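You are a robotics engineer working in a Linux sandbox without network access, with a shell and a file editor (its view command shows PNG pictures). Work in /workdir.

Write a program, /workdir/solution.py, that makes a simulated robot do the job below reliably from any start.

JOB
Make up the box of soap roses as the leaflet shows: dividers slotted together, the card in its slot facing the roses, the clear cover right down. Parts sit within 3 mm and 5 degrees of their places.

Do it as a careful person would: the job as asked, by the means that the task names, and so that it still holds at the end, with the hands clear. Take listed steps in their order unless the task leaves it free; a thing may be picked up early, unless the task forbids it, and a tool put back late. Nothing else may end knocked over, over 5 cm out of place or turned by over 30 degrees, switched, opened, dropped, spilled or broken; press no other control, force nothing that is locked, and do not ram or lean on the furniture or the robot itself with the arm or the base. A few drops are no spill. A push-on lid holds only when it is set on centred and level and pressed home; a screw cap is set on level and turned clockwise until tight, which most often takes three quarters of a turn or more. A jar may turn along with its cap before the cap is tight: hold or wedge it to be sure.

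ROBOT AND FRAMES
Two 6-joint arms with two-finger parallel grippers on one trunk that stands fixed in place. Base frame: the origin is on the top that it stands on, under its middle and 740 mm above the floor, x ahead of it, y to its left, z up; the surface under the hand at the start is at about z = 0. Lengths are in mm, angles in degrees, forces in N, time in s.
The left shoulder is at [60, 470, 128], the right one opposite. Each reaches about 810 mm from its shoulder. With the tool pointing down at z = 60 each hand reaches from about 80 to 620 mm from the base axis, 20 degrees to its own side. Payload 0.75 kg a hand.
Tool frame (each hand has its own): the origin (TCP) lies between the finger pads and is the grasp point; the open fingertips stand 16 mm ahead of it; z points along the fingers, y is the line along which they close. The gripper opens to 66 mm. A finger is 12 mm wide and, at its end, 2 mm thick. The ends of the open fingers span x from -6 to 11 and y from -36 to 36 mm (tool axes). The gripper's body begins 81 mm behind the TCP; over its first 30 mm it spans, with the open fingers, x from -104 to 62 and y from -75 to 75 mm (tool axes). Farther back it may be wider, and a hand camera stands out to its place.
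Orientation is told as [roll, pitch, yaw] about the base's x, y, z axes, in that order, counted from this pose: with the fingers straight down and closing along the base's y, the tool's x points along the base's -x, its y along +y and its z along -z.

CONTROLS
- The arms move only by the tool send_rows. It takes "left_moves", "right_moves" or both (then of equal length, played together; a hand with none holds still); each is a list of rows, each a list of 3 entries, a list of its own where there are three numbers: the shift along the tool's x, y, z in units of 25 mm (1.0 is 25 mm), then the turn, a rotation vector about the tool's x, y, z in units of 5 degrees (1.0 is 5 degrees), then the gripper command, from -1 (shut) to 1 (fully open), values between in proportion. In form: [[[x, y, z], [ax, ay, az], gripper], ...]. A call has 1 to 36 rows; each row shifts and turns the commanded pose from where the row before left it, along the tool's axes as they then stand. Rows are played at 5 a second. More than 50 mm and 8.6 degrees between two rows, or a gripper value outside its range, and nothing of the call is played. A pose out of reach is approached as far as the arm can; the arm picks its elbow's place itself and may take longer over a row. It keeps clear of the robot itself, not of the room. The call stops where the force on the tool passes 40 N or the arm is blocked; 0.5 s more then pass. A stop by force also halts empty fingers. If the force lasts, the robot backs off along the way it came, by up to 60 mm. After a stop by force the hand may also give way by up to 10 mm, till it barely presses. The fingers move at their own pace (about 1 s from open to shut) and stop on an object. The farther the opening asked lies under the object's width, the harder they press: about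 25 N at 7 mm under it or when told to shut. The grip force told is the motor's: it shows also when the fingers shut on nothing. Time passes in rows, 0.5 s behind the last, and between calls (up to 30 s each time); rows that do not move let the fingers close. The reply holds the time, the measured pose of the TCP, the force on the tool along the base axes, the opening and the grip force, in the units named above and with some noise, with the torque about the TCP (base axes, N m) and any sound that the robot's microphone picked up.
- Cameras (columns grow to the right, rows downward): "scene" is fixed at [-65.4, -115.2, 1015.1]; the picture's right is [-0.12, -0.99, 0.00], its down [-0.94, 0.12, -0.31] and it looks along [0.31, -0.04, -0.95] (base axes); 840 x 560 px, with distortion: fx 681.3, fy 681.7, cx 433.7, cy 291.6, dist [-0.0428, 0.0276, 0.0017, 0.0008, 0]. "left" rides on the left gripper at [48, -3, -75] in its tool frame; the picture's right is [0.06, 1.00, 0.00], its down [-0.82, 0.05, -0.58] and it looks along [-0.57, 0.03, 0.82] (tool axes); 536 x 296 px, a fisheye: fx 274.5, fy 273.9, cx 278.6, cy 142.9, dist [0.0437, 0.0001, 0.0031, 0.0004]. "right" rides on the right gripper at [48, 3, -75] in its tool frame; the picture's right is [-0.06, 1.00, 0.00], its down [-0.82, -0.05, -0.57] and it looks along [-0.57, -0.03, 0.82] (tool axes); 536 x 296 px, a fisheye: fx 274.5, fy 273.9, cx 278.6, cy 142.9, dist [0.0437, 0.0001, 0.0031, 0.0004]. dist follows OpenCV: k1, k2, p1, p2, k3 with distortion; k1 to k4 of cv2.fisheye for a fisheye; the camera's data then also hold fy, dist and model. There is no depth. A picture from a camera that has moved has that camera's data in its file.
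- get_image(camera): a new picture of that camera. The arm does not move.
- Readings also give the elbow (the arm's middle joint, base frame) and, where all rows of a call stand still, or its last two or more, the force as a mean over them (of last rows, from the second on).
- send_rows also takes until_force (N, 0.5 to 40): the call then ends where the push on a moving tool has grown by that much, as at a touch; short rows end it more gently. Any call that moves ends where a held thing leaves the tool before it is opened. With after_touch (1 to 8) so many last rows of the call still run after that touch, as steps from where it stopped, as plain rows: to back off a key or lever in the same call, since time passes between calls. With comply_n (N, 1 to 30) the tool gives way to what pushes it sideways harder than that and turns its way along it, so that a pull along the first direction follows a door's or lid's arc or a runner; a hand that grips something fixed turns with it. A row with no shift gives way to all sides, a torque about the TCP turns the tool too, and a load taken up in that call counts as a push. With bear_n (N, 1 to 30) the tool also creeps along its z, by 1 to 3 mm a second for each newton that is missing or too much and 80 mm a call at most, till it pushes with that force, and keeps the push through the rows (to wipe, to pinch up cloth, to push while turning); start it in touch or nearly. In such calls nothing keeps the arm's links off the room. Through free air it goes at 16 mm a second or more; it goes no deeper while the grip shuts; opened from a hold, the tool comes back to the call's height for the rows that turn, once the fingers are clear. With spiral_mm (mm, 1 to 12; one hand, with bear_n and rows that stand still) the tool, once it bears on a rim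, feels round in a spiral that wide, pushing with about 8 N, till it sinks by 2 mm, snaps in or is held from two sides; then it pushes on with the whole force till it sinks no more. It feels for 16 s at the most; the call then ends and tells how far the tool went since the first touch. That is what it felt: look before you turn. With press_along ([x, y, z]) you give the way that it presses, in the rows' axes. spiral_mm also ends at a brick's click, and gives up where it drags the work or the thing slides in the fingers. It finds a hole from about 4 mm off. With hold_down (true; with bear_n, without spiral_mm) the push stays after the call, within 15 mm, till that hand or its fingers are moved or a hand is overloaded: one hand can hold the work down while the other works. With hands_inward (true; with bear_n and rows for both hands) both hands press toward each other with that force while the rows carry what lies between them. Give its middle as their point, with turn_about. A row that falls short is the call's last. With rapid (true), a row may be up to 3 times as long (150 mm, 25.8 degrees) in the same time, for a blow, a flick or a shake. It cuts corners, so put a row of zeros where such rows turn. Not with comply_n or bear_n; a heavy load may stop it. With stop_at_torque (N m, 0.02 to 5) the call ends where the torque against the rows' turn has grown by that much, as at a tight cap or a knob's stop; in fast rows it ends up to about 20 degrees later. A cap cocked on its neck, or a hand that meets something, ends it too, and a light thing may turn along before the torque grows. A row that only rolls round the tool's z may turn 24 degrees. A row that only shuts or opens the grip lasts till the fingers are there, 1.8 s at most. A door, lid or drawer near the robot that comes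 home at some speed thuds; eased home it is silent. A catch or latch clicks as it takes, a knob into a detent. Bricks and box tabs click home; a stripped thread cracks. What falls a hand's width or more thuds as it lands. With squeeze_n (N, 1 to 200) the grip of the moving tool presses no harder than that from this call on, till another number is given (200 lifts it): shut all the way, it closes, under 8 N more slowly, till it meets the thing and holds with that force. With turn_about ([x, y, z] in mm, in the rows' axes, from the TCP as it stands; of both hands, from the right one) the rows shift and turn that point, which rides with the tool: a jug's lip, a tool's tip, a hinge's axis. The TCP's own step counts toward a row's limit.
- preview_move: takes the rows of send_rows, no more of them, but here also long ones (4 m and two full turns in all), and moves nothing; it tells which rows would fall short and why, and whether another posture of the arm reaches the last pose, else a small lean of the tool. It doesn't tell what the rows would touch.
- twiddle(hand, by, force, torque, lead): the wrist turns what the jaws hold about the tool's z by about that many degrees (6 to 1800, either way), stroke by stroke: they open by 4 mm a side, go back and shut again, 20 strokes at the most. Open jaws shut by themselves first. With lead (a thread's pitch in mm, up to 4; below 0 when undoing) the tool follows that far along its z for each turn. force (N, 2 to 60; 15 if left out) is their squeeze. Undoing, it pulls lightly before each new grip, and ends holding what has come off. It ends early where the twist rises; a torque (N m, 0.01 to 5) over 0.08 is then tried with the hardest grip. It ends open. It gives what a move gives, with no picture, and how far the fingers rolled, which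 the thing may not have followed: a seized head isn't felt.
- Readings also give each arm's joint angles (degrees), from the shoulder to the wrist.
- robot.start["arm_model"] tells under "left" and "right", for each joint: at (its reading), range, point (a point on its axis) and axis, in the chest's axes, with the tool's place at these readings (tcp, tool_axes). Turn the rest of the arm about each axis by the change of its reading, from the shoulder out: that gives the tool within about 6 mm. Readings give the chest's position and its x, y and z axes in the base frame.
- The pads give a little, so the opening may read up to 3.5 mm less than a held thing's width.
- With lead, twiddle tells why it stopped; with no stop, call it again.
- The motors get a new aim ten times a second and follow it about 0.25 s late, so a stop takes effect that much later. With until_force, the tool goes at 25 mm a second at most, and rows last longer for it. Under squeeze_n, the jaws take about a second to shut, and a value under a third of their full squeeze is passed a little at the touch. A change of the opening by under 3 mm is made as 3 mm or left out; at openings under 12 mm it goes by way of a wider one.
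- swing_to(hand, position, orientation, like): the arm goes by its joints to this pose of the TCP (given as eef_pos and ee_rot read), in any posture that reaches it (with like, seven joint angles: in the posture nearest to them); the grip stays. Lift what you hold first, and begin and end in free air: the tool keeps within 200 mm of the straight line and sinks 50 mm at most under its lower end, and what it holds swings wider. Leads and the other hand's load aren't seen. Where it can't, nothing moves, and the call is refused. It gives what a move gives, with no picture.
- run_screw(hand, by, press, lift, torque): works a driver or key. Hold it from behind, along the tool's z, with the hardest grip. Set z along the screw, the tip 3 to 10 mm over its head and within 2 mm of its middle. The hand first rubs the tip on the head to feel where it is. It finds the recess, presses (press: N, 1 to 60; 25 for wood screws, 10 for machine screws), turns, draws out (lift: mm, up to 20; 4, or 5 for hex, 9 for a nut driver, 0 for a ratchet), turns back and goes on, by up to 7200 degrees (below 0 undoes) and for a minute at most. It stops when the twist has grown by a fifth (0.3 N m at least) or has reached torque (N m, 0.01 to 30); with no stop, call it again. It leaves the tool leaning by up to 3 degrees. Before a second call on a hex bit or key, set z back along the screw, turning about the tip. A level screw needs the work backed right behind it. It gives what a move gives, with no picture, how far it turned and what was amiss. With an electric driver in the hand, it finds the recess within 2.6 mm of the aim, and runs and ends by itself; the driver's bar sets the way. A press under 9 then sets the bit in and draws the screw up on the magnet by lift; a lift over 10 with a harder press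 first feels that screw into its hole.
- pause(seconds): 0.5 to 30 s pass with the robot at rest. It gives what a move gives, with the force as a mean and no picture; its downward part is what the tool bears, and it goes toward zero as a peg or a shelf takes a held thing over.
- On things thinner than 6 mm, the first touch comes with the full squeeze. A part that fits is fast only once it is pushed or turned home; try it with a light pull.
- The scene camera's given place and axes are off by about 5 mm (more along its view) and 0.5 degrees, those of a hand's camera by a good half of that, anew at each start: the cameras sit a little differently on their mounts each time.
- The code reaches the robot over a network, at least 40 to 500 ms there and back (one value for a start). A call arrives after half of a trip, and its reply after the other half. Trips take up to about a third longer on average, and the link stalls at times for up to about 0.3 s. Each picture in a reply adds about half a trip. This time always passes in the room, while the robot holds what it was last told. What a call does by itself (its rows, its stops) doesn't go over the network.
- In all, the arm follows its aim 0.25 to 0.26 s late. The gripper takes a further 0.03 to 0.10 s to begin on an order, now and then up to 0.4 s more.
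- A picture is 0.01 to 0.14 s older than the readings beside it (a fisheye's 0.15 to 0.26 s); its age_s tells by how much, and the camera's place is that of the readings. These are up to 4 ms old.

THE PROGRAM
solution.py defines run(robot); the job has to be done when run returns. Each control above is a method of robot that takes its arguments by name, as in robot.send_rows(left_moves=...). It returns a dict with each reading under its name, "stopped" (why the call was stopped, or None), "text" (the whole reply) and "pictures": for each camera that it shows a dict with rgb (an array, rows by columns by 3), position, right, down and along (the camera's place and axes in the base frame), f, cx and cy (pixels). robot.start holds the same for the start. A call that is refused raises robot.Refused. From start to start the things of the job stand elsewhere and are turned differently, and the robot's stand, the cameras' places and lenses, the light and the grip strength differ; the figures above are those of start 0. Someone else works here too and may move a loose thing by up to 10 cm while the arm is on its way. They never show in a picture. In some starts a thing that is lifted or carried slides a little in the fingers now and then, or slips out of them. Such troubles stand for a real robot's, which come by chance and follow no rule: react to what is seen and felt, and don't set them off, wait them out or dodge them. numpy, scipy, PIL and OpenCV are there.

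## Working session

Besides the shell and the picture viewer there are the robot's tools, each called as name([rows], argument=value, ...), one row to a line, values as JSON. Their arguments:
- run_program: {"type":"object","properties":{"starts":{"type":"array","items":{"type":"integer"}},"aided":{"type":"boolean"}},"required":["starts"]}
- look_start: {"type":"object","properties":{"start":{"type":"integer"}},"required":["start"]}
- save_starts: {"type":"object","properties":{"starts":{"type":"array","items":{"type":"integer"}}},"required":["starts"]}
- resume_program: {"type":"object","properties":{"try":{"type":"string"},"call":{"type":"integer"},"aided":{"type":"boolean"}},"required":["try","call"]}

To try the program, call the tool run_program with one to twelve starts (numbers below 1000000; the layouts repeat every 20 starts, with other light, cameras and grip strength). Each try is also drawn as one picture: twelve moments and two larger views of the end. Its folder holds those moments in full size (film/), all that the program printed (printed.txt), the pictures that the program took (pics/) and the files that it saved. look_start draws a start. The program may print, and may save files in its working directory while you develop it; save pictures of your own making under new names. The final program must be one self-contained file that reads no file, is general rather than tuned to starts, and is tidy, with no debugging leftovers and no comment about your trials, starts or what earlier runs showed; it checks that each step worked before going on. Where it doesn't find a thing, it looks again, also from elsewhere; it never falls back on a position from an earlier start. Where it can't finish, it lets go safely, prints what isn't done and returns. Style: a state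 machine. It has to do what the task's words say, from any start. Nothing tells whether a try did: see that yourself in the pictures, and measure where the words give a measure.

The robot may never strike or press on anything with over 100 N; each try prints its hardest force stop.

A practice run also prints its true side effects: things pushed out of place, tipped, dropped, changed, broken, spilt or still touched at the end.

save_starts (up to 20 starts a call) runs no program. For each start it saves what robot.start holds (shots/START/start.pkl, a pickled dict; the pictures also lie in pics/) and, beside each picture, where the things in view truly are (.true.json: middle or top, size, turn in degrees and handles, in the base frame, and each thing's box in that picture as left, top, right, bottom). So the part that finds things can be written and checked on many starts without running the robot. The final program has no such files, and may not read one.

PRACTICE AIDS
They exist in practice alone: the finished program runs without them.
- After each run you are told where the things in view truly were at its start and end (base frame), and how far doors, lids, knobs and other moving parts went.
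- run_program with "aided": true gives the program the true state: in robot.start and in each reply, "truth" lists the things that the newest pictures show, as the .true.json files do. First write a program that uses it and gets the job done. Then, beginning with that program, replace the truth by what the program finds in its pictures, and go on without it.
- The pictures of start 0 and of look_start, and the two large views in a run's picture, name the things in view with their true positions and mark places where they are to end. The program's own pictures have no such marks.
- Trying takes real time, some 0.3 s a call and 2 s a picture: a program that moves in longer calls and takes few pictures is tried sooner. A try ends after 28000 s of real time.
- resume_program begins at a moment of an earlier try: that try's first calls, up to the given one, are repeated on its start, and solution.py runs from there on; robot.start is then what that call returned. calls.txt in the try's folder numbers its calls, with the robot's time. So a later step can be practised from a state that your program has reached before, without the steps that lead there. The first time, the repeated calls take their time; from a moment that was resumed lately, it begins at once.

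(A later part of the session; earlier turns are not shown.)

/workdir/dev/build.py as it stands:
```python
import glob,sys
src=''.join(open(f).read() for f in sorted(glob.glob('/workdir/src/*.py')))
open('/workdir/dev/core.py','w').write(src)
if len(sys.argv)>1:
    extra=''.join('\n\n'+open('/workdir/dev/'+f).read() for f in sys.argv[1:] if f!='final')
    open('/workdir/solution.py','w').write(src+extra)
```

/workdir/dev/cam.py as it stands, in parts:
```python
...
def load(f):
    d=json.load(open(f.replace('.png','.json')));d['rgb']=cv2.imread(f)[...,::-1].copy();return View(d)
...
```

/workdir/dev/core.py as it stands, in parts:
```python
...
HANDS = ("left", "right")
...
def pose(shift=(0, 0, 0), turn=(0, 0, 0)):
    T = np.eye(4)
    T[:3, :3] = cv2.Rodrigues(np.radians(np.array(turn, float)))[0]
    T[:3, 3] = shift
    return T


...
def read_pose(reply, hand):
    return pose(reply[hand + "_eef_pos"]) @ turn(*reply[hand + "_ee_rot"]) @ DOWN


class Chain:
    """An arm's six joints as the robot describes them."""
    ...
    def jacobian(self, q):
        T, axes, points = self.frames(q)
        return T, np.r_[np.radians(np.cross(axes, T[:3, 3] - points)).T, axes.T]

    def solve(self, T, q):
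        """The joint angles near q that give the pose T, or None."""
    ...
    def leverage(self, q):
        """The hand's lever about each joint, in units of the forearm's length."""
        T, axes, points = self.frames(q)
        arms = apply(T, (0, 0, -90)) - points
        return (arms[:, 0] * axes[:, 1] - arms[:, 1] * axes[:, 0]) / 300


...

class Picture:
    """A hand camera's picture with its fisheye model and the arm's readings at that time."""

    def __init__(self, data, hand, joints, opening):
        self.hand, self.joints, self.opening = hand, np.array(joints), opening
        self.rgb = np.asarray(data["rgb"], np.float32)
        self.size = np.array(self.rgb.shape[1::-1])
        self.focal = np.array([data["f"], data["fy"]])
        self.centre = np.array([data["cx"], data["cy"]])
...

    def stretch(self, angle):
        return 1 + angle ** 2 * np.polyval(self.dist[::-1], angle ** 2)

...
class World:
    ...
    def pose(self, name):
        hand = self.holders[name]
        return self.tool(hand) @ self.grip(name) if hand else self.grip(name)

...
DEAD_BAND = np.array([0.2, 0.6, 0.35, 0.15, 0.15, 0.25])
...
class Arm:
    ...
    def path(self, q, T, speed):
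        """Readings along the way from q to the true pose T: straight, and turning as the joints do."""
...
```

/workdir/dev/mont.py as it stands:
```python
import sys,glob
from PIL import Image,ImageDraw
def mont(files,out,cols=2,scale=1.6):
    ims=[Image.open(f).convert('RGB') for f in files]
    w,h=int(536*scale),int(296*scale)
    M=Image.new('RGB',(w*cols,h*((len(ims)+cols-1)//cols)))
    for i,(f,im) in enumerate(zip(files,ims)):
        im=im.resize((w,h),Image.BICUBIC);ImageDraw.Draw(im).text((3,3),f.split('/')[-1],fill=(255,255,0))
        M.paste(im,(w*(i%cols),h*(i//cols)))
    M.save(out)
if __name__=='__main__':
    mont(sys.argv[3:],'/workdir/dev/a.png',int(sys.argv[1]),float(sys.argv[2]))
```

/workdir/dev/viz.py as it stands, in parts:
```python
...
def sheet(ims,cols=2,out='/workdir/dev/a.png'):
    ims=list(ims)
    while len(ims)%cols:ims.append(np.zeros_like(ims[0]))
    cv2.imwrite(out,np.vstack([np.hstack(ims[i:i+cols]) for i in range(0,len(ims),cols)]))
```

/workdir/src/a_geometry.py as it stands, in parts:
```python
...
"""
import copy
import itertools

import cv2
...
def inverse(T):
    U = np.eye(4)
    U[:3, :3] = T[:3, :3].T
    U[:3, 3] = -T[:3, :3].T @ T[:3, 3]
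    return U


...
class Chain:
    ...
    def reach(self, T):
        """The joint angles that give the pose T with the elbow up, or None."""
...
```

run_program(starts=[1,4,8,10,13,16], aided=true)

```text
start 1: the program ran to its end; ended at 44 s after 22 calls; force stops 0; side effects: none; picture: runs/007_start1/film.png
truly, at the start (base frame, mm): gift tray middle [267.0, -125.0, 27.0], turned 40.0 degrees; long divider middle [450.0, -85.0, 23.0], turned -92.0 degrees; short divider middle [410.0, 66.0, 23.0], turned -2.0 degrees; short divider middle [412.0, 116.0, 23.0], turned -2.0 degrees; pink soap rose middle [255.0, 72.0, 30.0], turned -92.0 degrees; purple soap rose middle [258.0, 142.0, 29.0], turned -42.0 degrees; pink soap rose middle [260.0, 212.0, 30.0], turned 8.0 degrees; purple soap rose middle [330.0, 209.0, 29.0], turned 58.0 degrees; pink soap rose middle [465.0, 204.0, 30.0], turned 108.0 degrees; purple soap rose middle [398.0, 207.0, 29.0], turned 158.0 degrees; message card middle [441.0, -300.0, 38.0], turned -92.0 degrees; clear cover middle [298.0, -368.0, 52.0], turned 180.0 degrees; soap rose board middle [345.0, -82.0, 9.0], turned -92.0 degrees; soap rose leaflet middle [613.0, -53.0, 133.0], turned -89.0 degrees; kraft stock box middle [688.0, 304.0, 23.0], turned -88.0 degrees; kraft stock box middle [688.0, 396.0, 23.0], turned -94.0 degrees
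truly, at the end (base frame, mm): gift tray middle [267.0, -125.0, 27.0], turned 40.0 degrees; long divider middle [450.0, -85.0, 23.0], turned -92.0 degrees; short divider middle [410.0, 66.0, 23.0], turned -2.0 degrees; short divider middle [412.0, 116.0, 23.0], turned -2.0 degrees; pink soap rose middle [255.0, 72.0, 30.0], turned -92.0 degrees; purple soap rose middle [258.0, 142.0, 29.0], turned -42.0 degrees; pink soap rose middle [260.0, 212.0, 30.0], turned 8.0 degrees; pink soap rose middle [465.0, 204.0, 30.0], turned 108.0 degrees; purple soap rose middle [398.0, 207.0, 29.0], turned 158.0 degrees; message card middle [441.0, -300.0, 38.0], turned -92.0 degrees; clear cover middle [298.0, -368.0, 52.0], turned 180.0 degrees; soap rose board middle [345.0, -82.0, 9.0], turned -92.0 degrees; soap rose leaflet middle [613.0, -53.0, 133.0], turned -89.0 degrees
right (230, -160, 240) None [-0.02  0.23 -0.44 -0.15  0.26 -0.1 ] [-0.    0.14 -0.26 -0.09  0.16 -0.06]
right (230, -300, 220) None [ 0.66  0.65 -0.19 -0.22  0.18  0.87] [ 0.39  0.52 -0.38 -0.22  0.26  0.46]
right (230, -430, 240) None [ 0.66 -0.26 -0.29 -0.45  0.23  0.73] [ 0.79  0.37 -0.56 -0.49  0.4   0.9 ]
right (300, -330, 230) None [-0.38 -0.35  0.22 -0.04 -0.3  -0.48] [ 0.56  0.16 -0.42 -0.52  0.22  0.61]
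right (300, -130, 230) None [-0.62  0.24 -0.25  0.56  0.25 -0.59] [ 0.18  0.31 -0.57 -0.23  0.37  0.26]
right (280, -160, 170) None [-0.29 -0.21  0.27  0.42 -0.13 -0.07] [ 0.15  0.18 -0.41 -0.13  0.29  0.22]
left (230, 180, 240) None [ 0.09 -0.43 -0.2   0.28  0.1  -0.32] [-0.22 -0.01 -0.14  0.19  0.18 -0.21]
left (300, 200, 230) None [-0.03  0.16  0.03  0.26 -0.31  0.27] [-0.24  0.09 -0.12  0.34 -0.   -0.05]
left (260, 20, 230) None [-0.06 -0.97  1.03  0.45 -0.71  0.15] [-0.28 -0.49  0.49  0.56 -0.43  0.04]
left (240, 40, 230) None [-0.07 -0.12 -0.55  0.13  0.65 -0.29] [-0.32 -0.57  0.16  0.64 -0.04 -0.13]

start 4: the program ran to its end; ended at 44 s after 22 calls; force stops 0; side effects: none; picture: runs/007_start4/film.png
truly, at the start (base frame, mm): gift tray middle [315.0, -148.0, 27.0], turned -88.0 degrees; long divider middle [462.0, -142.0, 23.0], turned -88.0 degrees; short divider middle [411.0, 6.0, 23.0], turned 2.0 degrees; short divider middle [409.0, 56.0, 23.0], turned 2.0 degrees; pink soap rose middle [256.0, 0.0, 30.0], turned -88.0 degrees; purple soap rose middle [254.0, 70.0, 29.0], turned -38.0 degrees; pink soap rose middle [251.0, 140.0, 30.0], turned 12.0 degrees; purple soap rose middle [321.0, 143.0, 29.0], turned 62.0 degrees; pink soap rose middle [456.0, 148.0, 30.0], turned 112.0 degrees; purple soap rose middle [389.0, 145.0, 29.0], turned 162.0 degrees; message card middle [468.0, -357.0, 38.0], turned -88.0 degrees; clear cover middle [313.0, -444.0, 51.0], turned -22.0 degrees; soap rose board middle [357.0, -146.0, 9.0], turned -88.0 degrees; soap rose leaflet middle [621.0, -178.0, 133.0], turned -91.0 degrees; kraft stock box middle [688.0, 204.0, 23.0], turned -88.0 degrees; kraft stock box middle [688.0,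 296.0, 23.0], turned -94.0 degrees
truly, at the end (base frame, mm): gift tray middle [315.0, -148.0, 27.0], turned -88.0 degrees; long divider middle [462.0, -142.0, 23.0], turned -88.0 degrees; short divider middle [411.0, 6.0, 23.0], turned 2.0 degrees; short divider middle [409.0, 56.0, 23.0], turned 2.0 degrees; pink soap rose middle [256.0, 0.0, 30.0], turned -88.0 degrees; purple soap rose middle [254.0, 70.0, 29.0], turned -38.0 degrees; pink soap rose middle [251.0, 140.0, 30.0], turned 12.0 degrees; purple soap rose middle [321.0, 143.0, 29.0], turned 62.0 degrees; pink soap rose middle [456.0, 148.0, 30.0], turned 112.0 degrees; purple soap rose middle [389.0, 145.0, 29.0], turned 162.0 degrees; message card middle [468.0, -357.0, 38.0], turned -88.0 degrees; clear cover middle [313.0, -444.0, 51.0], turned -22.0 degrees; soap rose board middle [357.0, -146.0, 9.0], turned -88.0 degrees
right (230, -160, 240) None [-0.41  0.12 -0.26  0.49  0.32 -0.57] [-0.25  0.07 -0.16  0.3   0.19 -0.34]
right (230, -300, 220) None [ 0.34  0.53 -0.16 -0.29  0.05  0.55] [-0.04  0.39 -0.25  0.12  0.22 -0.01]
right (230, -430, 240) None [ 0.78 -0.3  -0.3  -0.73  0.11  0.86] [ 0.43  0.21 -0.44 -0.32  0.29  0.5 ]
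right (300, -330, 230) None [-0.29 -0.16  0.11  0.06 -0.03 -0.19] [ 0.25  0.12 -0.37 -0.28  0.27  0.39]
right (300, -130, 230) None [-0.43 -0.01 -0.05  0.46 -0.13 -0.6 ] [-0.01  0.11 -0.4  -0.04  0.19  0.03]
right (280, -160, 170) None [-0.12 -0.22  0.37  0.28 -0.19 -0.17] [-0.03 -0.02 -0.18  0.04  0.07 -0.07]
left (230, 180, 240) None [-0.08 -0.43 -0.03  0.22  0.01 -0.34] [-0.12  0.06 -0.18  0.13  0.12 -0.09]
left (300, 200, 230) None [ 0.14 -0.17  0.35  0.19 -0.11  0.04] [-0.03 -0.04  0.03  0.24  0.05 -0.06]
left (260, 20, 230) None [-0.22 -0.55  0.45  0.26 -0.32 -0.06] [-0.17 -0.38  0.3   0.37 -0.14 -0.1 ]
left (240, 40, 230) None [ 0.08 -0.81  0.85  0.07 -0.44 -0.01] [-0.12 -0.86  0.8   0.41 -0.4  -0.1 ]

start 8: the program ran to its end; ended at 52 s after 22 calls; force stops 0; side effects: none; picture: runs/007_start8/film.png
truly, at the start (base frame, mm): gift tray middle [222.0, -41.0, 27.0], turned -171.0 degrees; long divider middle [396.0, -44.0, 23.0], turned -91.0 degrees; short divider middle [353.0, 107.0, 23.0], turned -1.0 degrees; short divider middle [354.0, 157.0, 23.0], turned -1.0 degrees; pink soap rose middle [198.0, 109.0, 30.0], turned -91.0 degrees; purple soap rose middle [199.0, 179.0, 29.0], turned -41.0 degrees; pink soap rose middle [201.0, 249.0, 30.0], turned 9.0 degrees; purple soap rose middle [271.0, 248.0, 29.0], turned 59.0 degrees; pink soap rose middle [406.0, 246.0, 30.0], turned 109.0 degrees; purple soap rose middle [339.0, 247.0, 29.0], turned 159.0 degrees; message card middle [392.0, -258.0, 38.0], turned -91.0 degrees; clear cover middle [208.0, -290.0, 52.0], turned -5.0 degrees; soap rose board middle [291.0, -42.0, 9.0], turned -91.0 degrees; soap rose leaflet middle [560.0, -80.0, 133.0], turned -92.0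 degrees; kraft stock box middle [638.0, 396.0, 23.0], turned -94.0 degrees; kraft stock box middle [638.0, 304.0, 23.0], turned -88.0 degrees
truly, at the end (base frame, mm): gift tray middle [222.0, -41.0, 27.0], turned -171.0 degrees; long divider middle [396.0, -44.0, 23.0], turned -91.0 degrees; short divider middle [353.0, 107.0, 23.0], turned -1.0 degrees; short divider middle [354.0, 157.0, 23.0], turned -1.0 degrees; pink soap rose middle [198.0, 109.0, 30.0], turned -91.0 degrees; purple soap rose middle [199.0, 179.0, 29.0], turned -41.0 degrees; pink soap rose middle [201.0, 249.0, 30.0], turned 9.0 degrees; purple soap rose middle [271.0, 248.0, 29.0], turned 59.0 degrees; pink soap rose middle [406.0, 246.0, 30.0], turned 109.0 degrees; purple soap rose middle [339.0, 247.0, 29.0], turned 159.0 degrees; message card middle [392.0, -258.0, 38.0], turned -91.0 degrees; clear cover middle [208.0, -290.0, 52.0], turned -5.0 degrees; soap rose board middle [291.0, -42.0, 9.0], turned -91.0 degrees; soap rose leaflet middle [560.0, -80.0, 133.0], turned -92.0 degrees
right (230, -160, 240) None [-0.11 -0.    0.    0.06 -0.08 -0.  ] [-0.07 -0.    0.    0.03 -0.02 -0.  ]
right (230, -300, 220) None [ 0.89  0.65 -0.44 -0.58  0.35  1.  ] [ 0.47  0.39 -0.26 -0.31  0.19  0.6 ]
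right (230, -430, 240) None [ 0.89 -0.65 -0.3  -0.45  0.21  0.97] [ 1.   -0.   -0.45 -0.58  0.32  1.18]
right (300, -330, 230) None [-0.38  0.07 -0.2  -0.01 -0.01 -0.48] [ 0.77  0.04 -0.56 -0.59  0.31  0.9 ]
right (300, -130, 230) None [-0.49 -0.14  0.54  0.56 -0.15 -0.65] [ 0.48 -0.05 -0.24 -0.31  0.22  0.51]
right (280, -160, 170) None [-0.36  0.39 -0.09  0.19 -0.04 -0.49] [ 0.39  0.19 -0.3  -0.25  0.2   0.21]
left (230, 180, 240) None [-0.25 -0.17 -0.66  0.6   0.37 -0.16] [-0.35 -0.06 -0.3   0.42  0.17 -0.28]
left (300, 200, 230) None [ 0.3  -0.05  0.38  0.26 -0.45  0.01] [-0.17 -0.09 -0.07  0.57 -0.1  -0.28]
left (260, 20, 230) None [-0.08 -0.67  0.1   0.21 -0.36  0.27] [-0.22 -0.49 -0.01  0.68 -0.32 -0.12]
left (240, 40, 230) None [ 0.03 -0.55  0.27 -0.09  0.24 -0.06] [-0.2  -0.82  0.16  0.62 -0.17 -0.15]

start 10: the program ran to its end; ended at 49 s after 22 calls; force stops 0; side effects: none; picture: runs/007_start10/film.png
truly, at the start (base frame, mm): gift tray middle [272.0, -123.0, 27.0], turned -19.0 degrees; long divider middle [447.0, -75.0, 23.0], turned -90.0 degrees; short divider middle [402.0, 75.0, 23.0], turned 0.0 degrees; short divider middle [402.0, 125.0, 23.0], turned 0.0 degrees; pink soap rose middle [247.0, 75.0, 30.0], turned -90.0 degrees; purple soap rose middle [247.0, 145.0, 29.0], turned -40.0 degrees; pink soap rose middle [247.0, 215.0, 30.0], turned 10.0 degrees; purple soap rose middle [317.0, 215.0, 29.0], turned 60.0 degrees; pink soap rose middle [452.0, 215.0, 30.0], turned 110.0 degrees; purple soap rose middle [385.0, 215.0, 29.0], turned 160.0 degrees; message card middle [446.0, -290.0, 38.0], turned -90.0 degrees; clear cover middle [298.0, -361.0, 52.0], turned -177.0 degrees; soap rose board middle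 [342.0, -75.0, 9.0], turned -90.0 degrees; soap rose leaflet middle [611.0, -36.0, 133.0], turned -89.0 degrees
truly, at the end (base frame, mm): gift tray middle [272.0, -123.0, 27.0], turned -19.0 degrees; long divider middle [447.0, -75.0, 23.0], turned -90.0 degrees; short divider middle [402.0, 75.0, 23.0], turned 0.0 degrees; short divider middle [402.0, 125.0, 23.0], turned 0.0 degrees; pink soap rose middle [247.0, 75.0, 30.0], turned -90.0 degrees; purple soap rose middle [247.0, 145.0, 29.0], turned -40.0 degrees; pink soap rose middle [247.0, 215.0, 30.0], turned 10.0 degrees; purple soap rose middle [317.0, 215.0, 29.0], turned 60.0 degrees; pink soap rose middle [452.0, 215.0, 30.0], turned 110.0 degrees; purple soap rose middle [385.0, 215.0, 29.0], turned 160.0 degrees; message card middle [446.0, -290.0, 38.0], turned -90.0 degrees; clear cover middle [298.0, -361.0, 52.0], turned -177.0 degrees; soap rose board middle [342.0, -75.0, 9.0], turned -90.0 degrees; soap rose leaflet middle [611.0, -36.0, 133.0], turned -89.0 degrees
right (230, -160, 240) None [ 0.2   0.31 -0.62  0.05  0.24 -0.02] [ 0.12  0.18 -0.37  0.03  0.06 -0.01]
right (230, -300, 220) None [ 0.06  0.9  -0.79 -0.08  0.67  0.37] [ 0.16  0.72 -0.85 -0.01  0.46  0.21]
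right (230, -430, 240) None [ 0.67 -0.38  0.21 -0.74 -0.01  0.63] [ 0.56  0.5  -0.72 -0.46  0.46  0.59]
right (300, -330, 230) None [-0.38 -0.27  0.42  0.06 -0.23 -0.18] [ 0.33  0.33 -0.47 -0.42  0.32  0.48]
right (300, -130, 230) None [-0.49 -0.24 -0.09  0.41  0.33 -0.67] [ 0.04  0.19 -0.52 -0.21  0.52  0.08]
right (280, -160, 170) None [ 0.04  0.02  0.02  0.24 -0.36  0.2 ] [ 0.05  0.2  -0.51 -0.14  0.3   0.2 ]
left (230, 180, 240) None [-0.06 -0.2  -0.67  0.2   0.28  0.06] [ 0.05  0.02 -0.42  0.2   0.21  0.19]
left (300, 200, 230) None [ 0.04 -0.27  0.6  -0.09 -0.36 -0.36] [ 0.08 -0.14 -0.06  0.15 -0.01 -0.03]
left (260, 20, 230) None [-0.23 -1.23  1.32  0.15 -0.61  0.11] [-0.06 -0.88  0.73  0.22 -0.37  0.04]
left (240, 40, 230) None [-0.02 -0.14 -0.53  0.31  0.25  0.1 ] [-0.07 -0.96  0.41  0.41 -0.22  0.1 ]

start 13: the program ran to its end; ended at 55 s after 22 calls; force stops 0; side effects: none; picture: runs/007_start13/film.png
truly, at the start (base frame, mm): gift tray middle [293.0, -189.0, 27.0], turned -88.0 degrees; long divider middle [462.0, -158.0, 23.0], turned -88.0 degrees; short divider middle [412.0, -9.0, 23.0], turned 2.0 degrees; short divider middle [410.0, 41.0, 23.0], turned 2.0 degrees; pink soap rose middle [257.0, -14.0, 30.0], turned -88.0 degrees; purple soap rose middle [254.0, 56.0, 29.0], turned -38.0 degrees; pink soap rose middle [252.0, 125.0, 30.0], turned 12.0 degrees; purple soap rose middle [322.0, 128.0, 29.0], turned 62.0 degrees; pink soap rose middle [457.0, 132.0, 30.0], turned 112.0 degrees; purple soap rose middle [390.0, 130.0, 29.0], turned 162.0 degrees; message card middle [468.0, -373.0, 38.0], turned -88.0 degrees; clear cover middle [319.0, -472.0, 52.0], turned -125.0 degrees; soap rose board middle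 [357.0, -161.0, 9.0], turned -88.0 degrees; soap rose leaflet middle [622.0, -110.0, 133.0], turned -89.0 degrees; kraft stock box middle [688.0, 204.0, 23.0], turned -88.0 degrees; kraft stock box middle [688.0, 296.0, 23.0], turned -94.0 degrees
truly, at the end (base frame, mm): gift tray middle [293.0, -189.0, 27.0], turned -88.0 degrees; long divider middle [462.0, -158.0, 23.0], turned -88.0 degrees; short divider middle [412.0, -9.0, 23.0], turned 2.0 degrees; short divider middle [410.0, 41.0, 23.0], turned 2.0 degrees; pink soap rose middle [257.0, -14.0, 30.0], turned -88.0 degrees; purple soap rose middle [254.0, 56.0, 29.0], turned -38.0 degrees; pink soap rose middle [252.0, 125.0, 30.0], turned 12.0 degrees; purple soap rose middle [322.0, 128.0, 29.0], turned 62.0 degrees; pink soap rose middle [457.0, 132.0, 30.0], turned 112.0 degrees; purple soap rose middle [390.0, 130.0, 29.0], turned 162.0 degrees; message card middle [468.0, -373.0, 38.0], turned -88.0 degrees; clear cover middle [319.0, -472.0, 52.0], turned -125.0 degrees; soap rose board middle [357.0, -161.0, 9.0], turned -88.0 degrees; soap rose leaflet middle [622.0, -110.0, 133.0], turned -89.0 degrees
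right (230, -160, 240) None [-0.38 -0.03  0.03  0.4   0.14 -0.29] [-0.23 -0.02  0.02  0.24  0.08 -0.18]
right (230, -300, 220) None [ 0.25  0.43 -0.14 -0.21  0.06  0.25] [-0.08  0.24 -0.06  0.11  0.12 -0.03]
right (230, -430, 240) None [ 0.45 -0.1  -0.63 -0.61  0.53  0.4 ] [ 0.19  0.18 -0.44 -0.26  0.43  0.21]
right (300, -330, 230) None [-0.14  0.1  -0.1   0.18 -0.38 -0.04] [ 0.11  0.24 -0.49 -0.15  0.21  0.19]
right (300, -130, 230) None [-0.42 -0.35 -0.11  0.59  0.2  -0.49] [-0.14  0.03 -0.56  0.15  0.33 -0.1 ]
right (280, -160, 170) None [ 0.09 -0.15  0.49  0.22 -0.3  -0.25] [-0.12 -0.06 -0.26  0.2   0.15 -0.25]
left (230, 180, 240) None [-0.08 -0.29 -0.32  0.24  0.13  0.19] [-0.14  0.31 -0.3   0.14  0.13  0.14]
left (300, 200, 230) None [ 0.36 -0.09  0.15 -0.13 -0.    0.16] [ 0.08  0.25 -0.21  0.06  0.13  0.23]
left (260, 20, 230) None [-0.34 -0.45 -0.01  0.26  0.02 -0.38] [-0.12 -0.02 -0.22  0.19  0.15  0.01]
left (240, 40, 230) None [ 0.11 -0.74  0.73  0.21 -0.45  0.16] [-0.06 -0.46  0.22  0.31 -0.12  0.1 ]

start 16: the program ran to its end; ended at 48 s after 22 calls; force stops 0; side effects: none; picture: runs/007_start16/film.png
truly, at the start (base frame, mm): gift tray middle [277.0, -76.0, 27.0], turned -178.0 degrees; long divider middle [450.0, -99.0, 23.0], turned -89.0 degrees; short divider middle [403.0, 50.0, 23.0], turned 1.0 degrees; short divider middle [402.0, 100.0, 23.0], turned 1.0 degrees; pink soap rose middle [248.0, 48.0, 30.0], turned -89.0 degrees; purple soap rose middle [247.0, 118.0, 29.0], turned -39.0 degrees; pink soap rose middle [246.0, 188.0, 30.0], turned 11.0 degrees; purple soap rose middle [316.0, 189.0, 29.0], turned 61.0 degrees; pink soap rose middle [450.0, 191.0, 30.0], turned 111.0 degrees; purple soap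 rose middle [384.0, 190.0, 29.0], turned 161.0 degrees; message card middle [453.0, -314.0, 38.0], turned -89.0 degrees; clear cover middle [307.0, -422.0, 51.0], turned -37.0 degrees; soap rose board middle [345.0, -101.0, 9.0], turned -89.0 degrees; soap rose leaflet middle [603.0, -96.0, 133.0], turned -88.0 degrees; kraft stock box middle [688.0, 254.0, 23.0], turned -88.0 degrees; kraft stock box middle [688.0, 346.0, 23.0], turned -94.0 degrees
truly, at the end (base frame, mm): gift tray middle [277.0, -76.0, 27.0], turned -178.0 degrees; long divider middle [450.0, -99.0, 23.0], turned -89.0 degrees; short divider middle [403.0, 50.0, 23.0], turned 1.0 degrees; short divider middle [402.0, 100.0, 23.0], turned 1.0 degrees; pink soap rose middle [248.0, 48.0, 30.0], turned -89.0 degrees; purple soap rose middle [247.0, 118.0, 29.0], turned -39.0 degrees; pink soap rose middle [246.0, 188.0, 30.0], turned 11.0 degrees; purple soap rose middle [316.0, 189.0, 29.0], turned 61.0 degrees; pink soap rose middle [450.0, 191.0, 30.0], turned 111.0 degrees; purple soap rose middle [384.0, 190.0, 29.0], turned 161.0 degrees; message card middle [453.0, -314.0, 38.0], turned -89.0 degrees; clear cover middle [307.0, -422.0, 51.0], turned -37.0 degrees; soap rose board middle [345.0, -101.0, 9.0], turned -89.0 degrees; soap rose leaflet middle [603.0, -96.0, 133.0], turned -88.0 degrees
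right (230, -160, 240) None [ 0.05  0.01 -0.07  0.18  0.17  0.09] [ 0.03  0.   -0.04  0.11  0.1   0.05]
right (230, -300, 220) None [ 0.15  0.82 -0.54 -0.28  0.14 -0.04] [ 0.12  0.5  -0.37 -0.06  0.19  0.03]
right (230, -430, 240) None [ 1.03 -0.39 -0.39 -0.65  0.17  1.23] [ 0.74  0.26 -0.6  -0.45  0.29  0.77]
right (300, -330, 230) None [-0.46 -0.24  0.22 -0.16 -0.11 -0.46] [ 0.46  0.12 -0.47 -0.55  0.22  0.49]
right (300, -130, 230) None [-0.23 -0.29  0.28  0.34 -0.11 -0.11] [ 0.32 -0.05 -0.3  -0.37  0.15  0.43]
right (280, -160, 170) None [-0.3   0.23  0.13  0.47 -0.16 -0.58] [ 0.25  0.09 -0.22 -0.24  0.06  0.08]
left (230, 180, 240) None [-0.37 -0.32 -0.09  0.45  0.15 -0.39] [-0.22  0.12 -0.31  0.32  0.33  0.01]
left (300, 200, 230) None [ 0.46  0.04  0.14 -0.37 -0.33  0.15] [ 0.05  0.15 -0.23  0.1   0.13  0.1 ]
left (260, 20, 230) None [-0.32 -1.15  1.34  0.46 -0.74 -0.2 ] [-0.14 -0.54  0.58  0.33 -0.31 -0.02]
left (240, 40, 230) None [-0.06 -0.22 -0.43  0.22  0.43 -0.07] [-0.18 -0.68  0.32  0.46 -0.06 -0.06]
```

```bash
cd /workdir; cat > dev/t4.py <<'EOF'
import sys,pickle,glob;sys.path.insert(0,'dev')
from core import *
np.set_printoptions(precision=2,suppress=True,linewidth=200)
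D=[]
for gi,f in enumerate(sorted(sum([glob.glob(f'runs/{a}_start*/log.pkl') for a in sys.argv[1:]],[]))):
    st,L=pickle.load(open(f,'rb'))
    for hi,h in enumerate(HANDS):
        ch=Chain(st,h);aim=read_pose(st,h);q=ch.solve(aim,ch.zero);way=np.zeros(6);qm=q
        for n,k,r in L:
            if n!='send_rows' or h+'_moves' not in k:continue
            for row in k[h+'_moves']:
                aim=aim@pose(np.array(row[0])*25,np.array(row[1])*5);q2=ch.solve(aim,q);way=np.clip(way+(q2-q)/DEAD_BAND,-1,1);q=q2
            if r['stopped']:break
            if np.abs(k[h+'_moves'][-1][0]).max()>1e-6:continue
            qm=ch.solve(read_pose(r,h),q);T,J=ch.jacobian(q);Ji=np.linalg.inv(J)
            d=T[:3,3]-st[h+'_eef_pos'];E=np.eye(6);E[:3,3:]=np.radians(np.cross(np.eye(3),d)).T
            D.append((2*gi+hi,qm-q,way.copy(),Ji@E,ch.leverage(q),q,h))
ng=max(d[0] for d in D)+1
for use in ('','e','g','eg','egc'):
    A=[];b=[]
    for g,y,way,E,lev,q,h in D:
        a=np.zeros((6,18+6*ng));a[:,:6]=-np.diag(way)
        if 'g' in use:a[:,6:12]=np.diag(lev)
        if 'c' in use:a[:,12:18]=np.eye(6)
        if 'e' in use:a[:,18+6*g:24+6*g]=E
        A.append(a);b.append(y)
    A=np.vstack(A);b=np.concatenate(b);w=np.r_[np.ones(18)*1,np.tile([1/4,1/4,1/4,1,1,1],ng)]
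    x=np.linalg.solve(A.T@A/.04+np.diag(w**2),A.T@b/.04);print(use,'rms',(b-A@x).reshape(-1,6).std(0),'db',x[:6],'g',x[6:12],'c',x[12:18])
    if use in('eg',):print(x[18:].reshape(-1,6))
EOF
python dev/t4.py 007
```

```text
Traceback (most recent call last):
  File "/workdir/dev/t4.py", line 18, in <module>
    ng=max(d[0] for d in D)+1
       ~~~^^^^^^^^^^^^^^^^^
ValueError: max() iterable argument is empty
```

```bash
cd /workdir; ls runs runs/007_start1; cat runs/007_start1/calls.txt | cut -c1-250 | head -5; python - <<'EOF'
import pickle
st,L=pickle.load(open('runs/007_start1/log.pkl','rb'))
for n,k,r in L[:3]:print(n,{a:(len(b),b[-1]) for a,b in k.items()},r.keys())
print(L[0][2]['text'])
EOF
```

```text
runs:
002_start1
003_start0
004_start0
005_start0
006_start0
007_start1
007_start10
007_start13
007_start16
007_start4
007_start8

runs/007_start1:
calls.txt
film
film.png
pics
printed.txt
solution.py
1 2.4 s send_rows
2 4.5 s send_rows
3 4.6 s get_image
4 7.4 s send_rows
5 7.5 s get_imageTraceback (most recent call last):
  File "<stdin>", line 2, in <module>
FileNotFoundError: [Errno 2] No such file or directory: 'runs/007_start1/log.pkl'
```

```bash
cd /workdir; cat runs/007_start1/printed.txt | tail -5; ls -la runs/004_start0 runs/007_start1 runs/007_start1/pics | head -40; tail -25 runs/007_start1/solution.py
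```

```text
right (280, -160, 170) None [-0.29 -0.21  0.27  0.42 -0.13 -0.07] [ 0.15  0.18 -0.41 -0.13  0.29  0.22]
left (230, 180, 240) None [ 0.09 -0.43 -0.2   0.28  0.1  -0.32] [-0.22 -0.01 -0.14  0.19  0.18 -0.21]
left (300, 200, 230) None [-0.03  0.16  0.03  0.26 -0.31  0.27] [-0.24  0.09 -0.12  0.34 -0.   -0.05]
left (260, 20, 230) None [-0.06 -0.97  1.03  0.45 -0.71  0.15] [-0.28 -0.49  0.49  0.56 -0.43  0.04]
left (240, 40, 230) None [-0.07 -0.12 -0.55  0.13  0.65 -0.29] [-0.32 -0.57  0.16  0.64 -0.04 -0.13]
runs/004_start0:
total 17760
drwxr-xr-x  4 agent agent     4096 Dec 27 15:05 .
drwxr-xr-x 13 agent agent     4096 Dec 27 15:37 ..
-rw-r--r--  1 agent agent     1200 Jan  1  1970 calls.txt
drwxr-xr-x  2 agent agent     4096 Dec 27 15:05 film
-rw-r--r--  1 agent agent  1432382 Jan  1  1970 film.png
-rw-r--r--  1 agent agent 16726495 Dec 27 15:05 log.pkl
drwxr-xr-x  2 agent agent     4096 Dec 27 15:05 pics
-rw-r--r--  1 agent agent        0 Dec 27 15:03 printed.txt
-rw-r--r--  1 agent agent     2242 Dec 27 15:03 solution.py

runs/007_start1:
total 1248
drwxr-xr-x  4 agent agent    4096 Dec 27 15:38 .
drwxr-xr-x 13 agent agent    4096 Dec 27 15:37 ..
-rw-r--r--  1 agent agent     426 Jan  1  1970 calls.txt
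drwxr-xr-x  2 agent agent    4096 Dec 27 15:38 film
-rw-r--r--  1 agent agent 1214216 Jan  1  1970 film.png
drwxr-xr-x  2 agent agent    4096 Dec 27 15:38 pics
-rw-r--r--  1 agent agent    1030 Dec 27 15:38 printed.txt
-rw-r--r--  1 agent agent   35147 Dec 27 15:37 solution.py

runs/007_start1/pics:
total 3496
drwxr-xr-x 2 agent agent   4096 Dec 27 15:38 .
drwxr-xr-x 4 agent agent   4096 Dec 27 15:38 ..
-rw-r--r-- 1 agent agent    270 Jan  1  1970 000_left.json
-rw-r--r-- 1 agent agent 231244 Jan  1  1970 000_left.png
-rw-r--r-- 1 agent agent    272 Jan  1  1970 000_right.json
-rw-r--r-- 1 agent agent 239187 Jan  1  1970 000_right.png
-rw-r--r-- 1 agent agent    275 Jan  1  1970 000_scene.json
-rw-r--r-- 1 agent agent 658845 Jan  1  1970 000_scene.png
-rw-r--r-- 1 agent agent    271 Jan  1  1970 003_right.json
-rw-r--r-- 1 agent agent 233890 Jan  1  1970 003_right.png
-rw-r--r-- 1 agent agent    272 Jan  1  1970 006_right.json
-rw-r--r-- 1 agent agent 232219 Jan  1  1970 006_right.png
-rw-r--r-- 1 agent agent    273 Jan  1  1970 008_right.json
-rw-r--r-- 1 agent agent 229551 Jan  1  1970 008_right.png
-rw-r--r-- 1 agent agent    270 Jan  1  1970 011_right.json
        return call
    def save(s):
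        if not getattr(s.robot,'replay',False):
            pickle.dump((dict(s.start),[(n,k,dict(r)) for n,k,r in s.log]),open('log.pkl','wb'))


def run(robot):
    robot=Recorder(robot)
    try:
        w=World({h:Chain(robot.start,h) for h in HANDS});A={h:Arm(robot,w,h) for h in HANDS}
        def view(h,p,yaw,lean=0):
            a=A[h];T=tool_pose(p,yaw,lean);s=a.move(T);print(h,p,s,a.goal-a.joints,a.lag);a.picture()
        A['left'].move(tool_pose((220,300,250),-20))
        view('right',(230,-160,240),0,-15)
        view('right',(230,-300,220),0,0)
        view('right',(230,-430,240),0,-15)
        view('right',(300,-330,230),70,0)
        view('right',(300,-130,230),70,0)
        view('right',(280,-160,170),0,0)
        A['right'].move(tool_pose((250,-420,260),20))
        view('left',(230,180,240),0,-15)
        view('left',(300,200,230),-70,0)
        view('left',(260,20,230),-60,0)
        view('left',(240,40,230),0,-5)
    finally: robot.save()
```

```bash
cd /workdir; cat > dev/rec.py <<'EOF'
import pickle,traceback
np.set_printoptions(precision=2,suppress=True,linewidth=200)
class Recorder:
    def __init__(s,robot):
        s.robot=robot;s.start=robot.start;s.Refused=robot.Refused;s.log=[];s.last=robot.start
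        s.replay=type(robot).__name__=='Replay';s.out=None if s.replay else open('debug.txt','w')
    def __getattr__(s,name):
        def call(**kw):
            r=getattr(s.robot,name)(**kw);s.log.append((name,kw,r));s.last=r
            if r.get('stopped'):s.say('   STOP',r['stopped'])
            for line in r.get('text','').split('\n'):
                if 'sound' in line or 'hear' in line:s.say('   ',line[:200])
            return r
        return call
    def say(s,*a):
        print(f'[{len(s.log)}]',*a,file=s.out,flush=True)
    def save(s):
        def slim(r):
            r=dict(r);r['pictures']={c:{k:v for k,v in p.items() if k!='rgb'} for c,p in (r.get('pictures') or {}).items()};return r
        if not s.replay:pickle.dump((slim(s.start),[(n,k,slim(r)) for n,k,r in s.log]),open('log.pkl','wb'))
EOF
python dev/mont.py 3 1.2 runs/007_start1/pics/0{03,06,08,11,13,15}_right.png runs/007_start1/pics/0{18,20,22}_left.png 2>&1 | tail -1; ls runs/007_start1/pics | grep png | tr '\n' ' '; cat runs/007_start1/calls.txt | tr '\n' ';'
```

```text
FileNotFoundError: [Errno 2] No such file or directory: 'runs/007_start1/pics/015_right.png'
000_left.png 000_right.png 000_scene.png 003_right.png 006_right.png 008_right.png 011_right.png 013_right.png 016_right.png 020_left.png 023_left.png 025_left.png 028_left.png 1 2.4 s send_rows;2 4.5 s send_rows;3 4.6 s get_image;4 7.4 s send_rows;5 7.5 s get_image;6 11.9 s send_rows;7 11.9 s get_image;8 16.3 s send_rows;9 16.4 s get_image;10 19.4 s send_rows;11 19.4 s get_image;12 23.7 s send_rows;13 23.7 s get_image;14 29.1 s send_rows;15 32.1 s send_rows;16 32.1 s get_image;17 36.9 s send_rows;18 37.0 s get_image;19 40.2 s send_rows;20 40.2 s get_image;21 43.9 s send_rows;22 43.9 s get_image;
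```

```bash
cd /workdir; python dev/mont.py 4 0.9 $(for s in 1 8 ; do ls runs/007_start$s/pics/*.png | grep -v 000_; done) $(ls runs/007_start13/pics/*.png | grep -v 000_ | head -4)
```

```text
(no output)
```

View /workdir/dev/a.png

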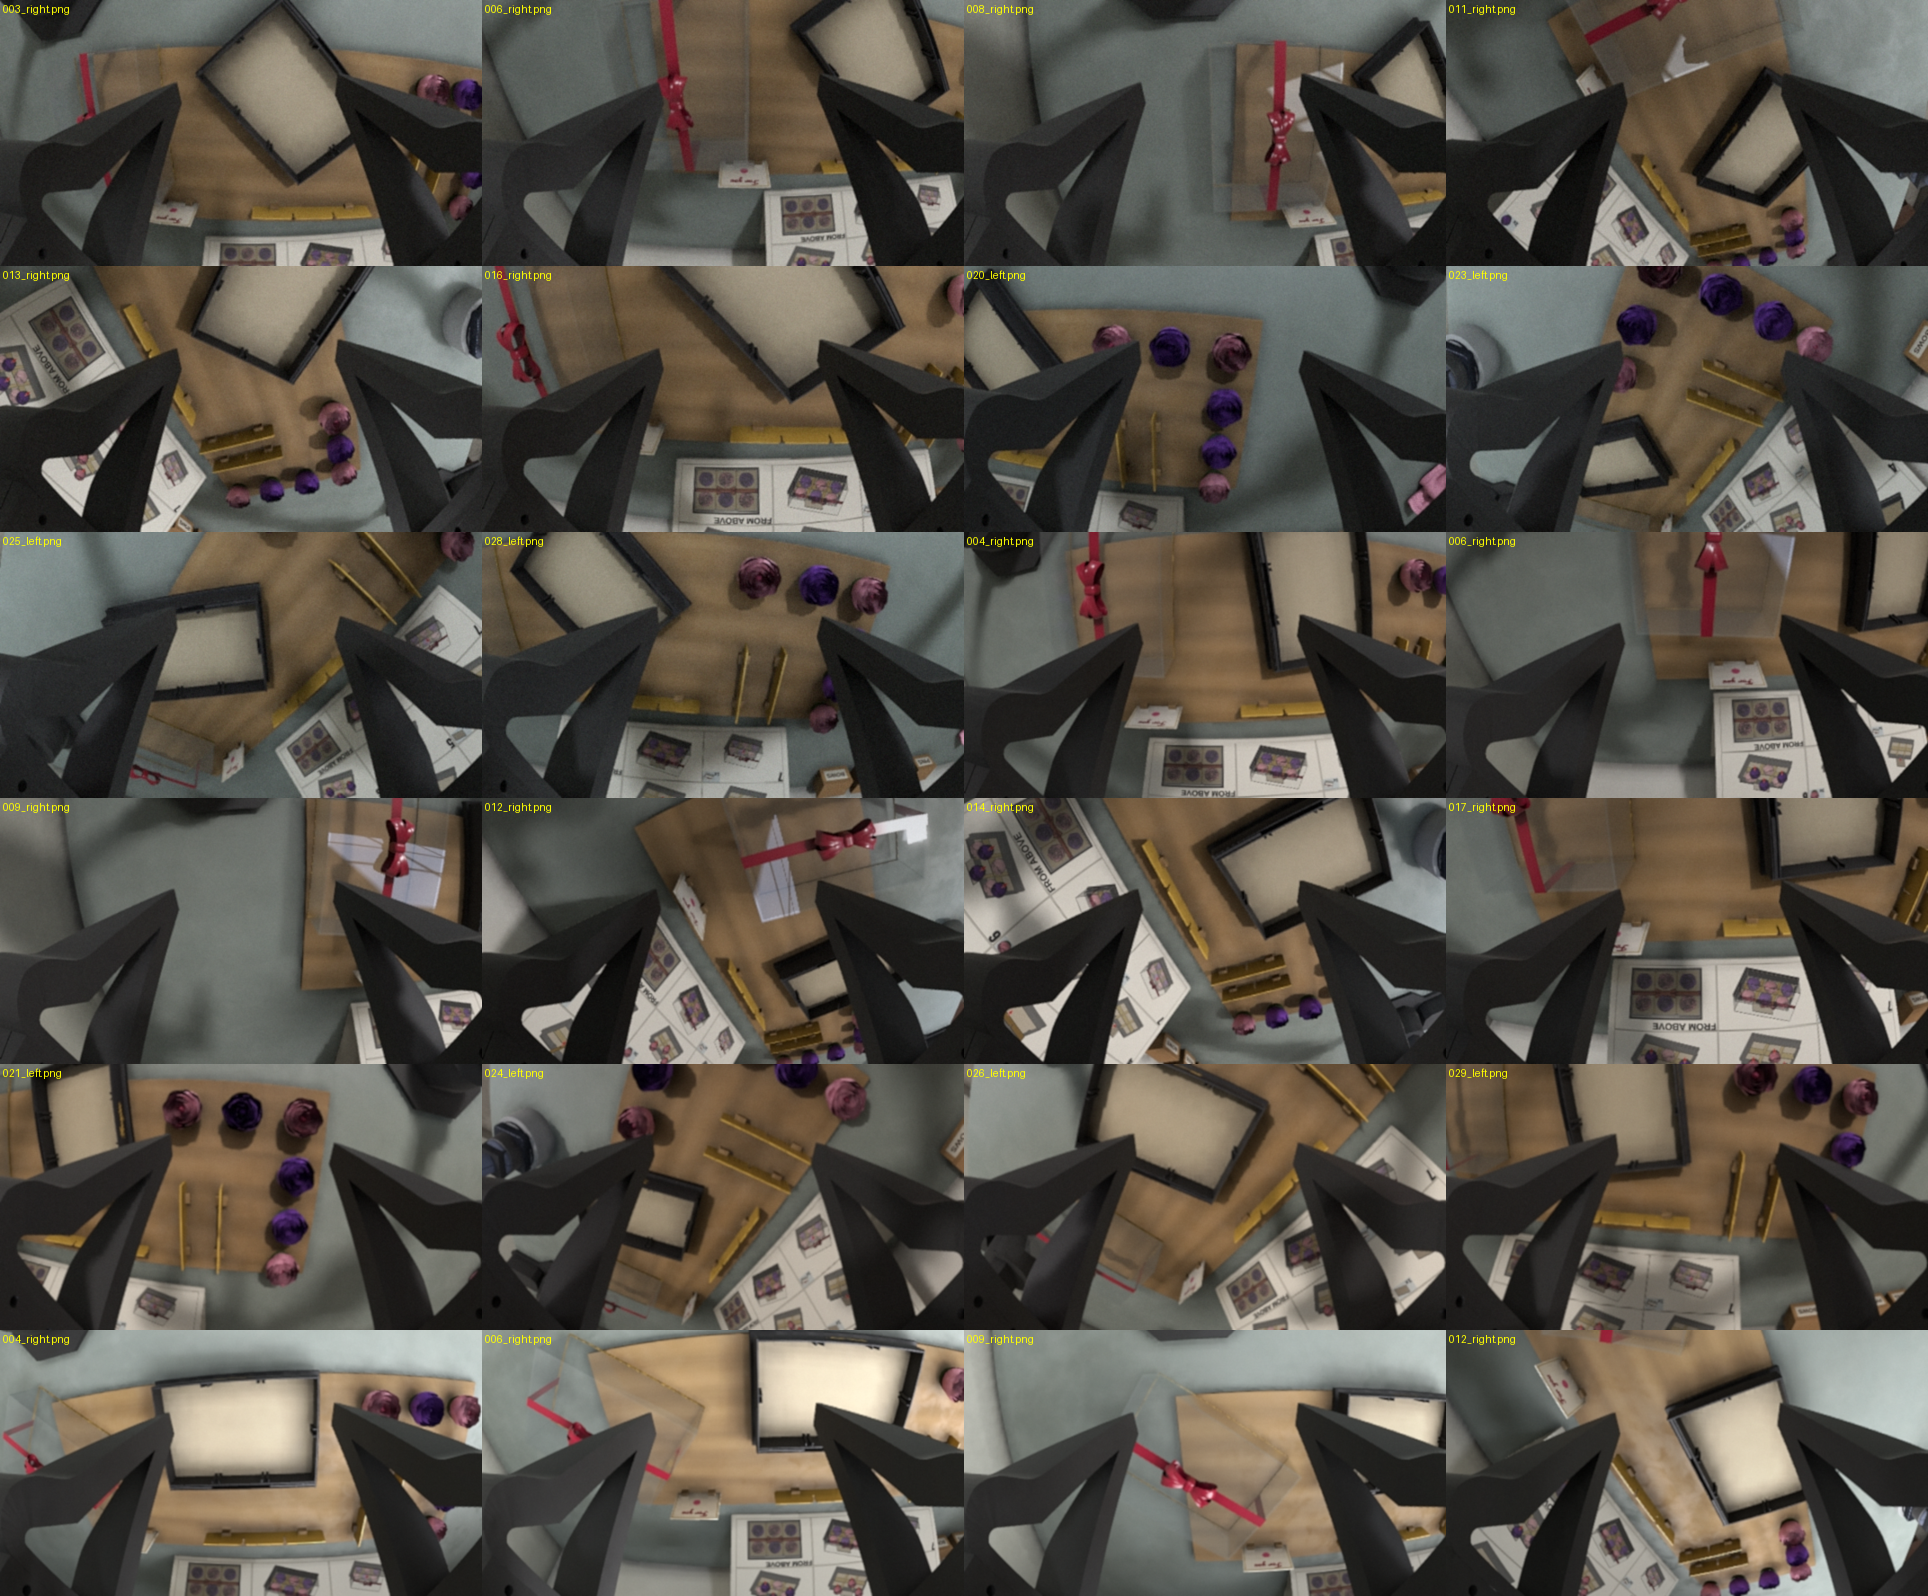

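```bash
cd /workdir; python - <<'EOF'
s=open('src/c_vision.py').read()
s=s.replace('''    def stretch(self, angle):''','''    @functools.cached_property
    def masks(self):
        """For each colour, how surely each pixel has it."""
        red, green, blue = np.moveaxis(np.log(cv2.GaussianBlur(self.rgb, (0, 0), 0.7) + 8), 2, 0)
        warm, yellow = red - green, green - blue
        woody = (np.abs(warm - 0.3) < 0.15) & (np.abs(yellow - 0.42) < 0.22) & (red > 4.2)
        wood = np.median(yellow[woody]) if woody.sum() > 2000 else 0.42
        bright = green - np.log(self.level + 8)
        return {"gold": ramp(yellow - wood, 0.17, 0.3) * ramp(warm - 0.6 * yellow, 0.05, -0.05),
                "pink": ramp(warm, 0.16, 0.26) * ramp(warm, 0.95, 0.8) * ramp(yellow, 0.1, 0.0)
                * ramp(red - blue, 0.02, 0.12),
                "purple": ramp(yellow, -0.3, -0.45) * ramp(red - blue, 0.02, -0.1),
                "red": ramp(warm, 0.65, 0.9) * ramp(red - blue, 0.5, 0.7),
                "white": ramp(warm, -0.04, 0.0) * ramp(red - blue, 0.42, 0.3) * ramp(bright, -0.45, -0.3),
                "black": ramp(np.maximum(red, blue) - np.log(self.level + 8), -0.45, -0.7)}

    def stretch(self, angle):''')
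s=s.replace('''class Picture:''','''def ramp(value, zero, one):
    return np.clip((value - zero) / (one - zero), 0, 1).astype(np.float32)


class Picture:''')
open('src/c_vision.py','w').write(s)
s=open('src/a_geometry.py').read()
s=s.replace("import copy\n","import copy\nimport functools\n")
open('src/a_geometry.py','w').write(s)
EOF
python dev/build.py
cat > dev/load.py <<'EOF'
import sys,pickle,glob,json,time;sys.path.insert(0,'/workdir/dev')
import core as C;from core import *;from viz import *
np.set_printoptions(precision=2,suppress=True,linewidth=200)
def load_pics(run,s):
    st=pickle.load(open(f'/workdir/shots/{s}/start.pkl','rb'));ch={h:Chain(st,h) for h in HANDS};out=[]
    for f in sorted(glob.glob(f'/workdir/runs/{run}_start{s}/pics/*.png')):
        h=f[:-4].split('_')[-1]
        if h=='scene' or '/000_' in f:continue
        d=json.load(open(f[:-3]+'json'));d['rgb']=cv2.imread(f)[...,::-1];Cm=pose(d['position']);u,_,v=np.linalg.svd(np.array([d['right'],d['down'],d['along']]).T);Cm[:3,:3]=u@v
        out.append(Picture(d,h,ch[h].reach(Cm@inverse(ch[h].mount)),66))
    th={}
    for c in('scene','right','left'):
        for t in json.load(open(f'/workdir/shots/{s}/pics/000_{c}.true.json'))['things']:th[t['name'],tuple(t['centre'])]=t
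    return st,ch,out,list(th.values())
def maskview(p):
    m=p.masks;im=np.zeros_like(p.rgb)
    for k,c in dict(black=(60,60,60),white=(200,200,200),gold=(0,220,255),pink=(200,150,255),purple=(255,0,120),red=(0,0,255)).items():im=im*(1-m[k][...,None])+m[k][...,None]*c
    return im.astype(np.uint8)
EOF
python - <<'EOF'
import sys;sys.path.insert(0,'dev')
from load import *
ims=[]
for s in (1,4,8,10,13,16):
    st,ch,P,th=load_pics('007',s)
    ims+=[maskview(P[i]) for i in (1,4,7)]+[P[7].rgb[...,::-1].astype(np.uint8)]
sheet([cv2.resize(i,None,fx=.85,fy=.85,interpolation=cv2.INTER_AREA) for i in ims],4)
EOF
```

```text
(no output)
```

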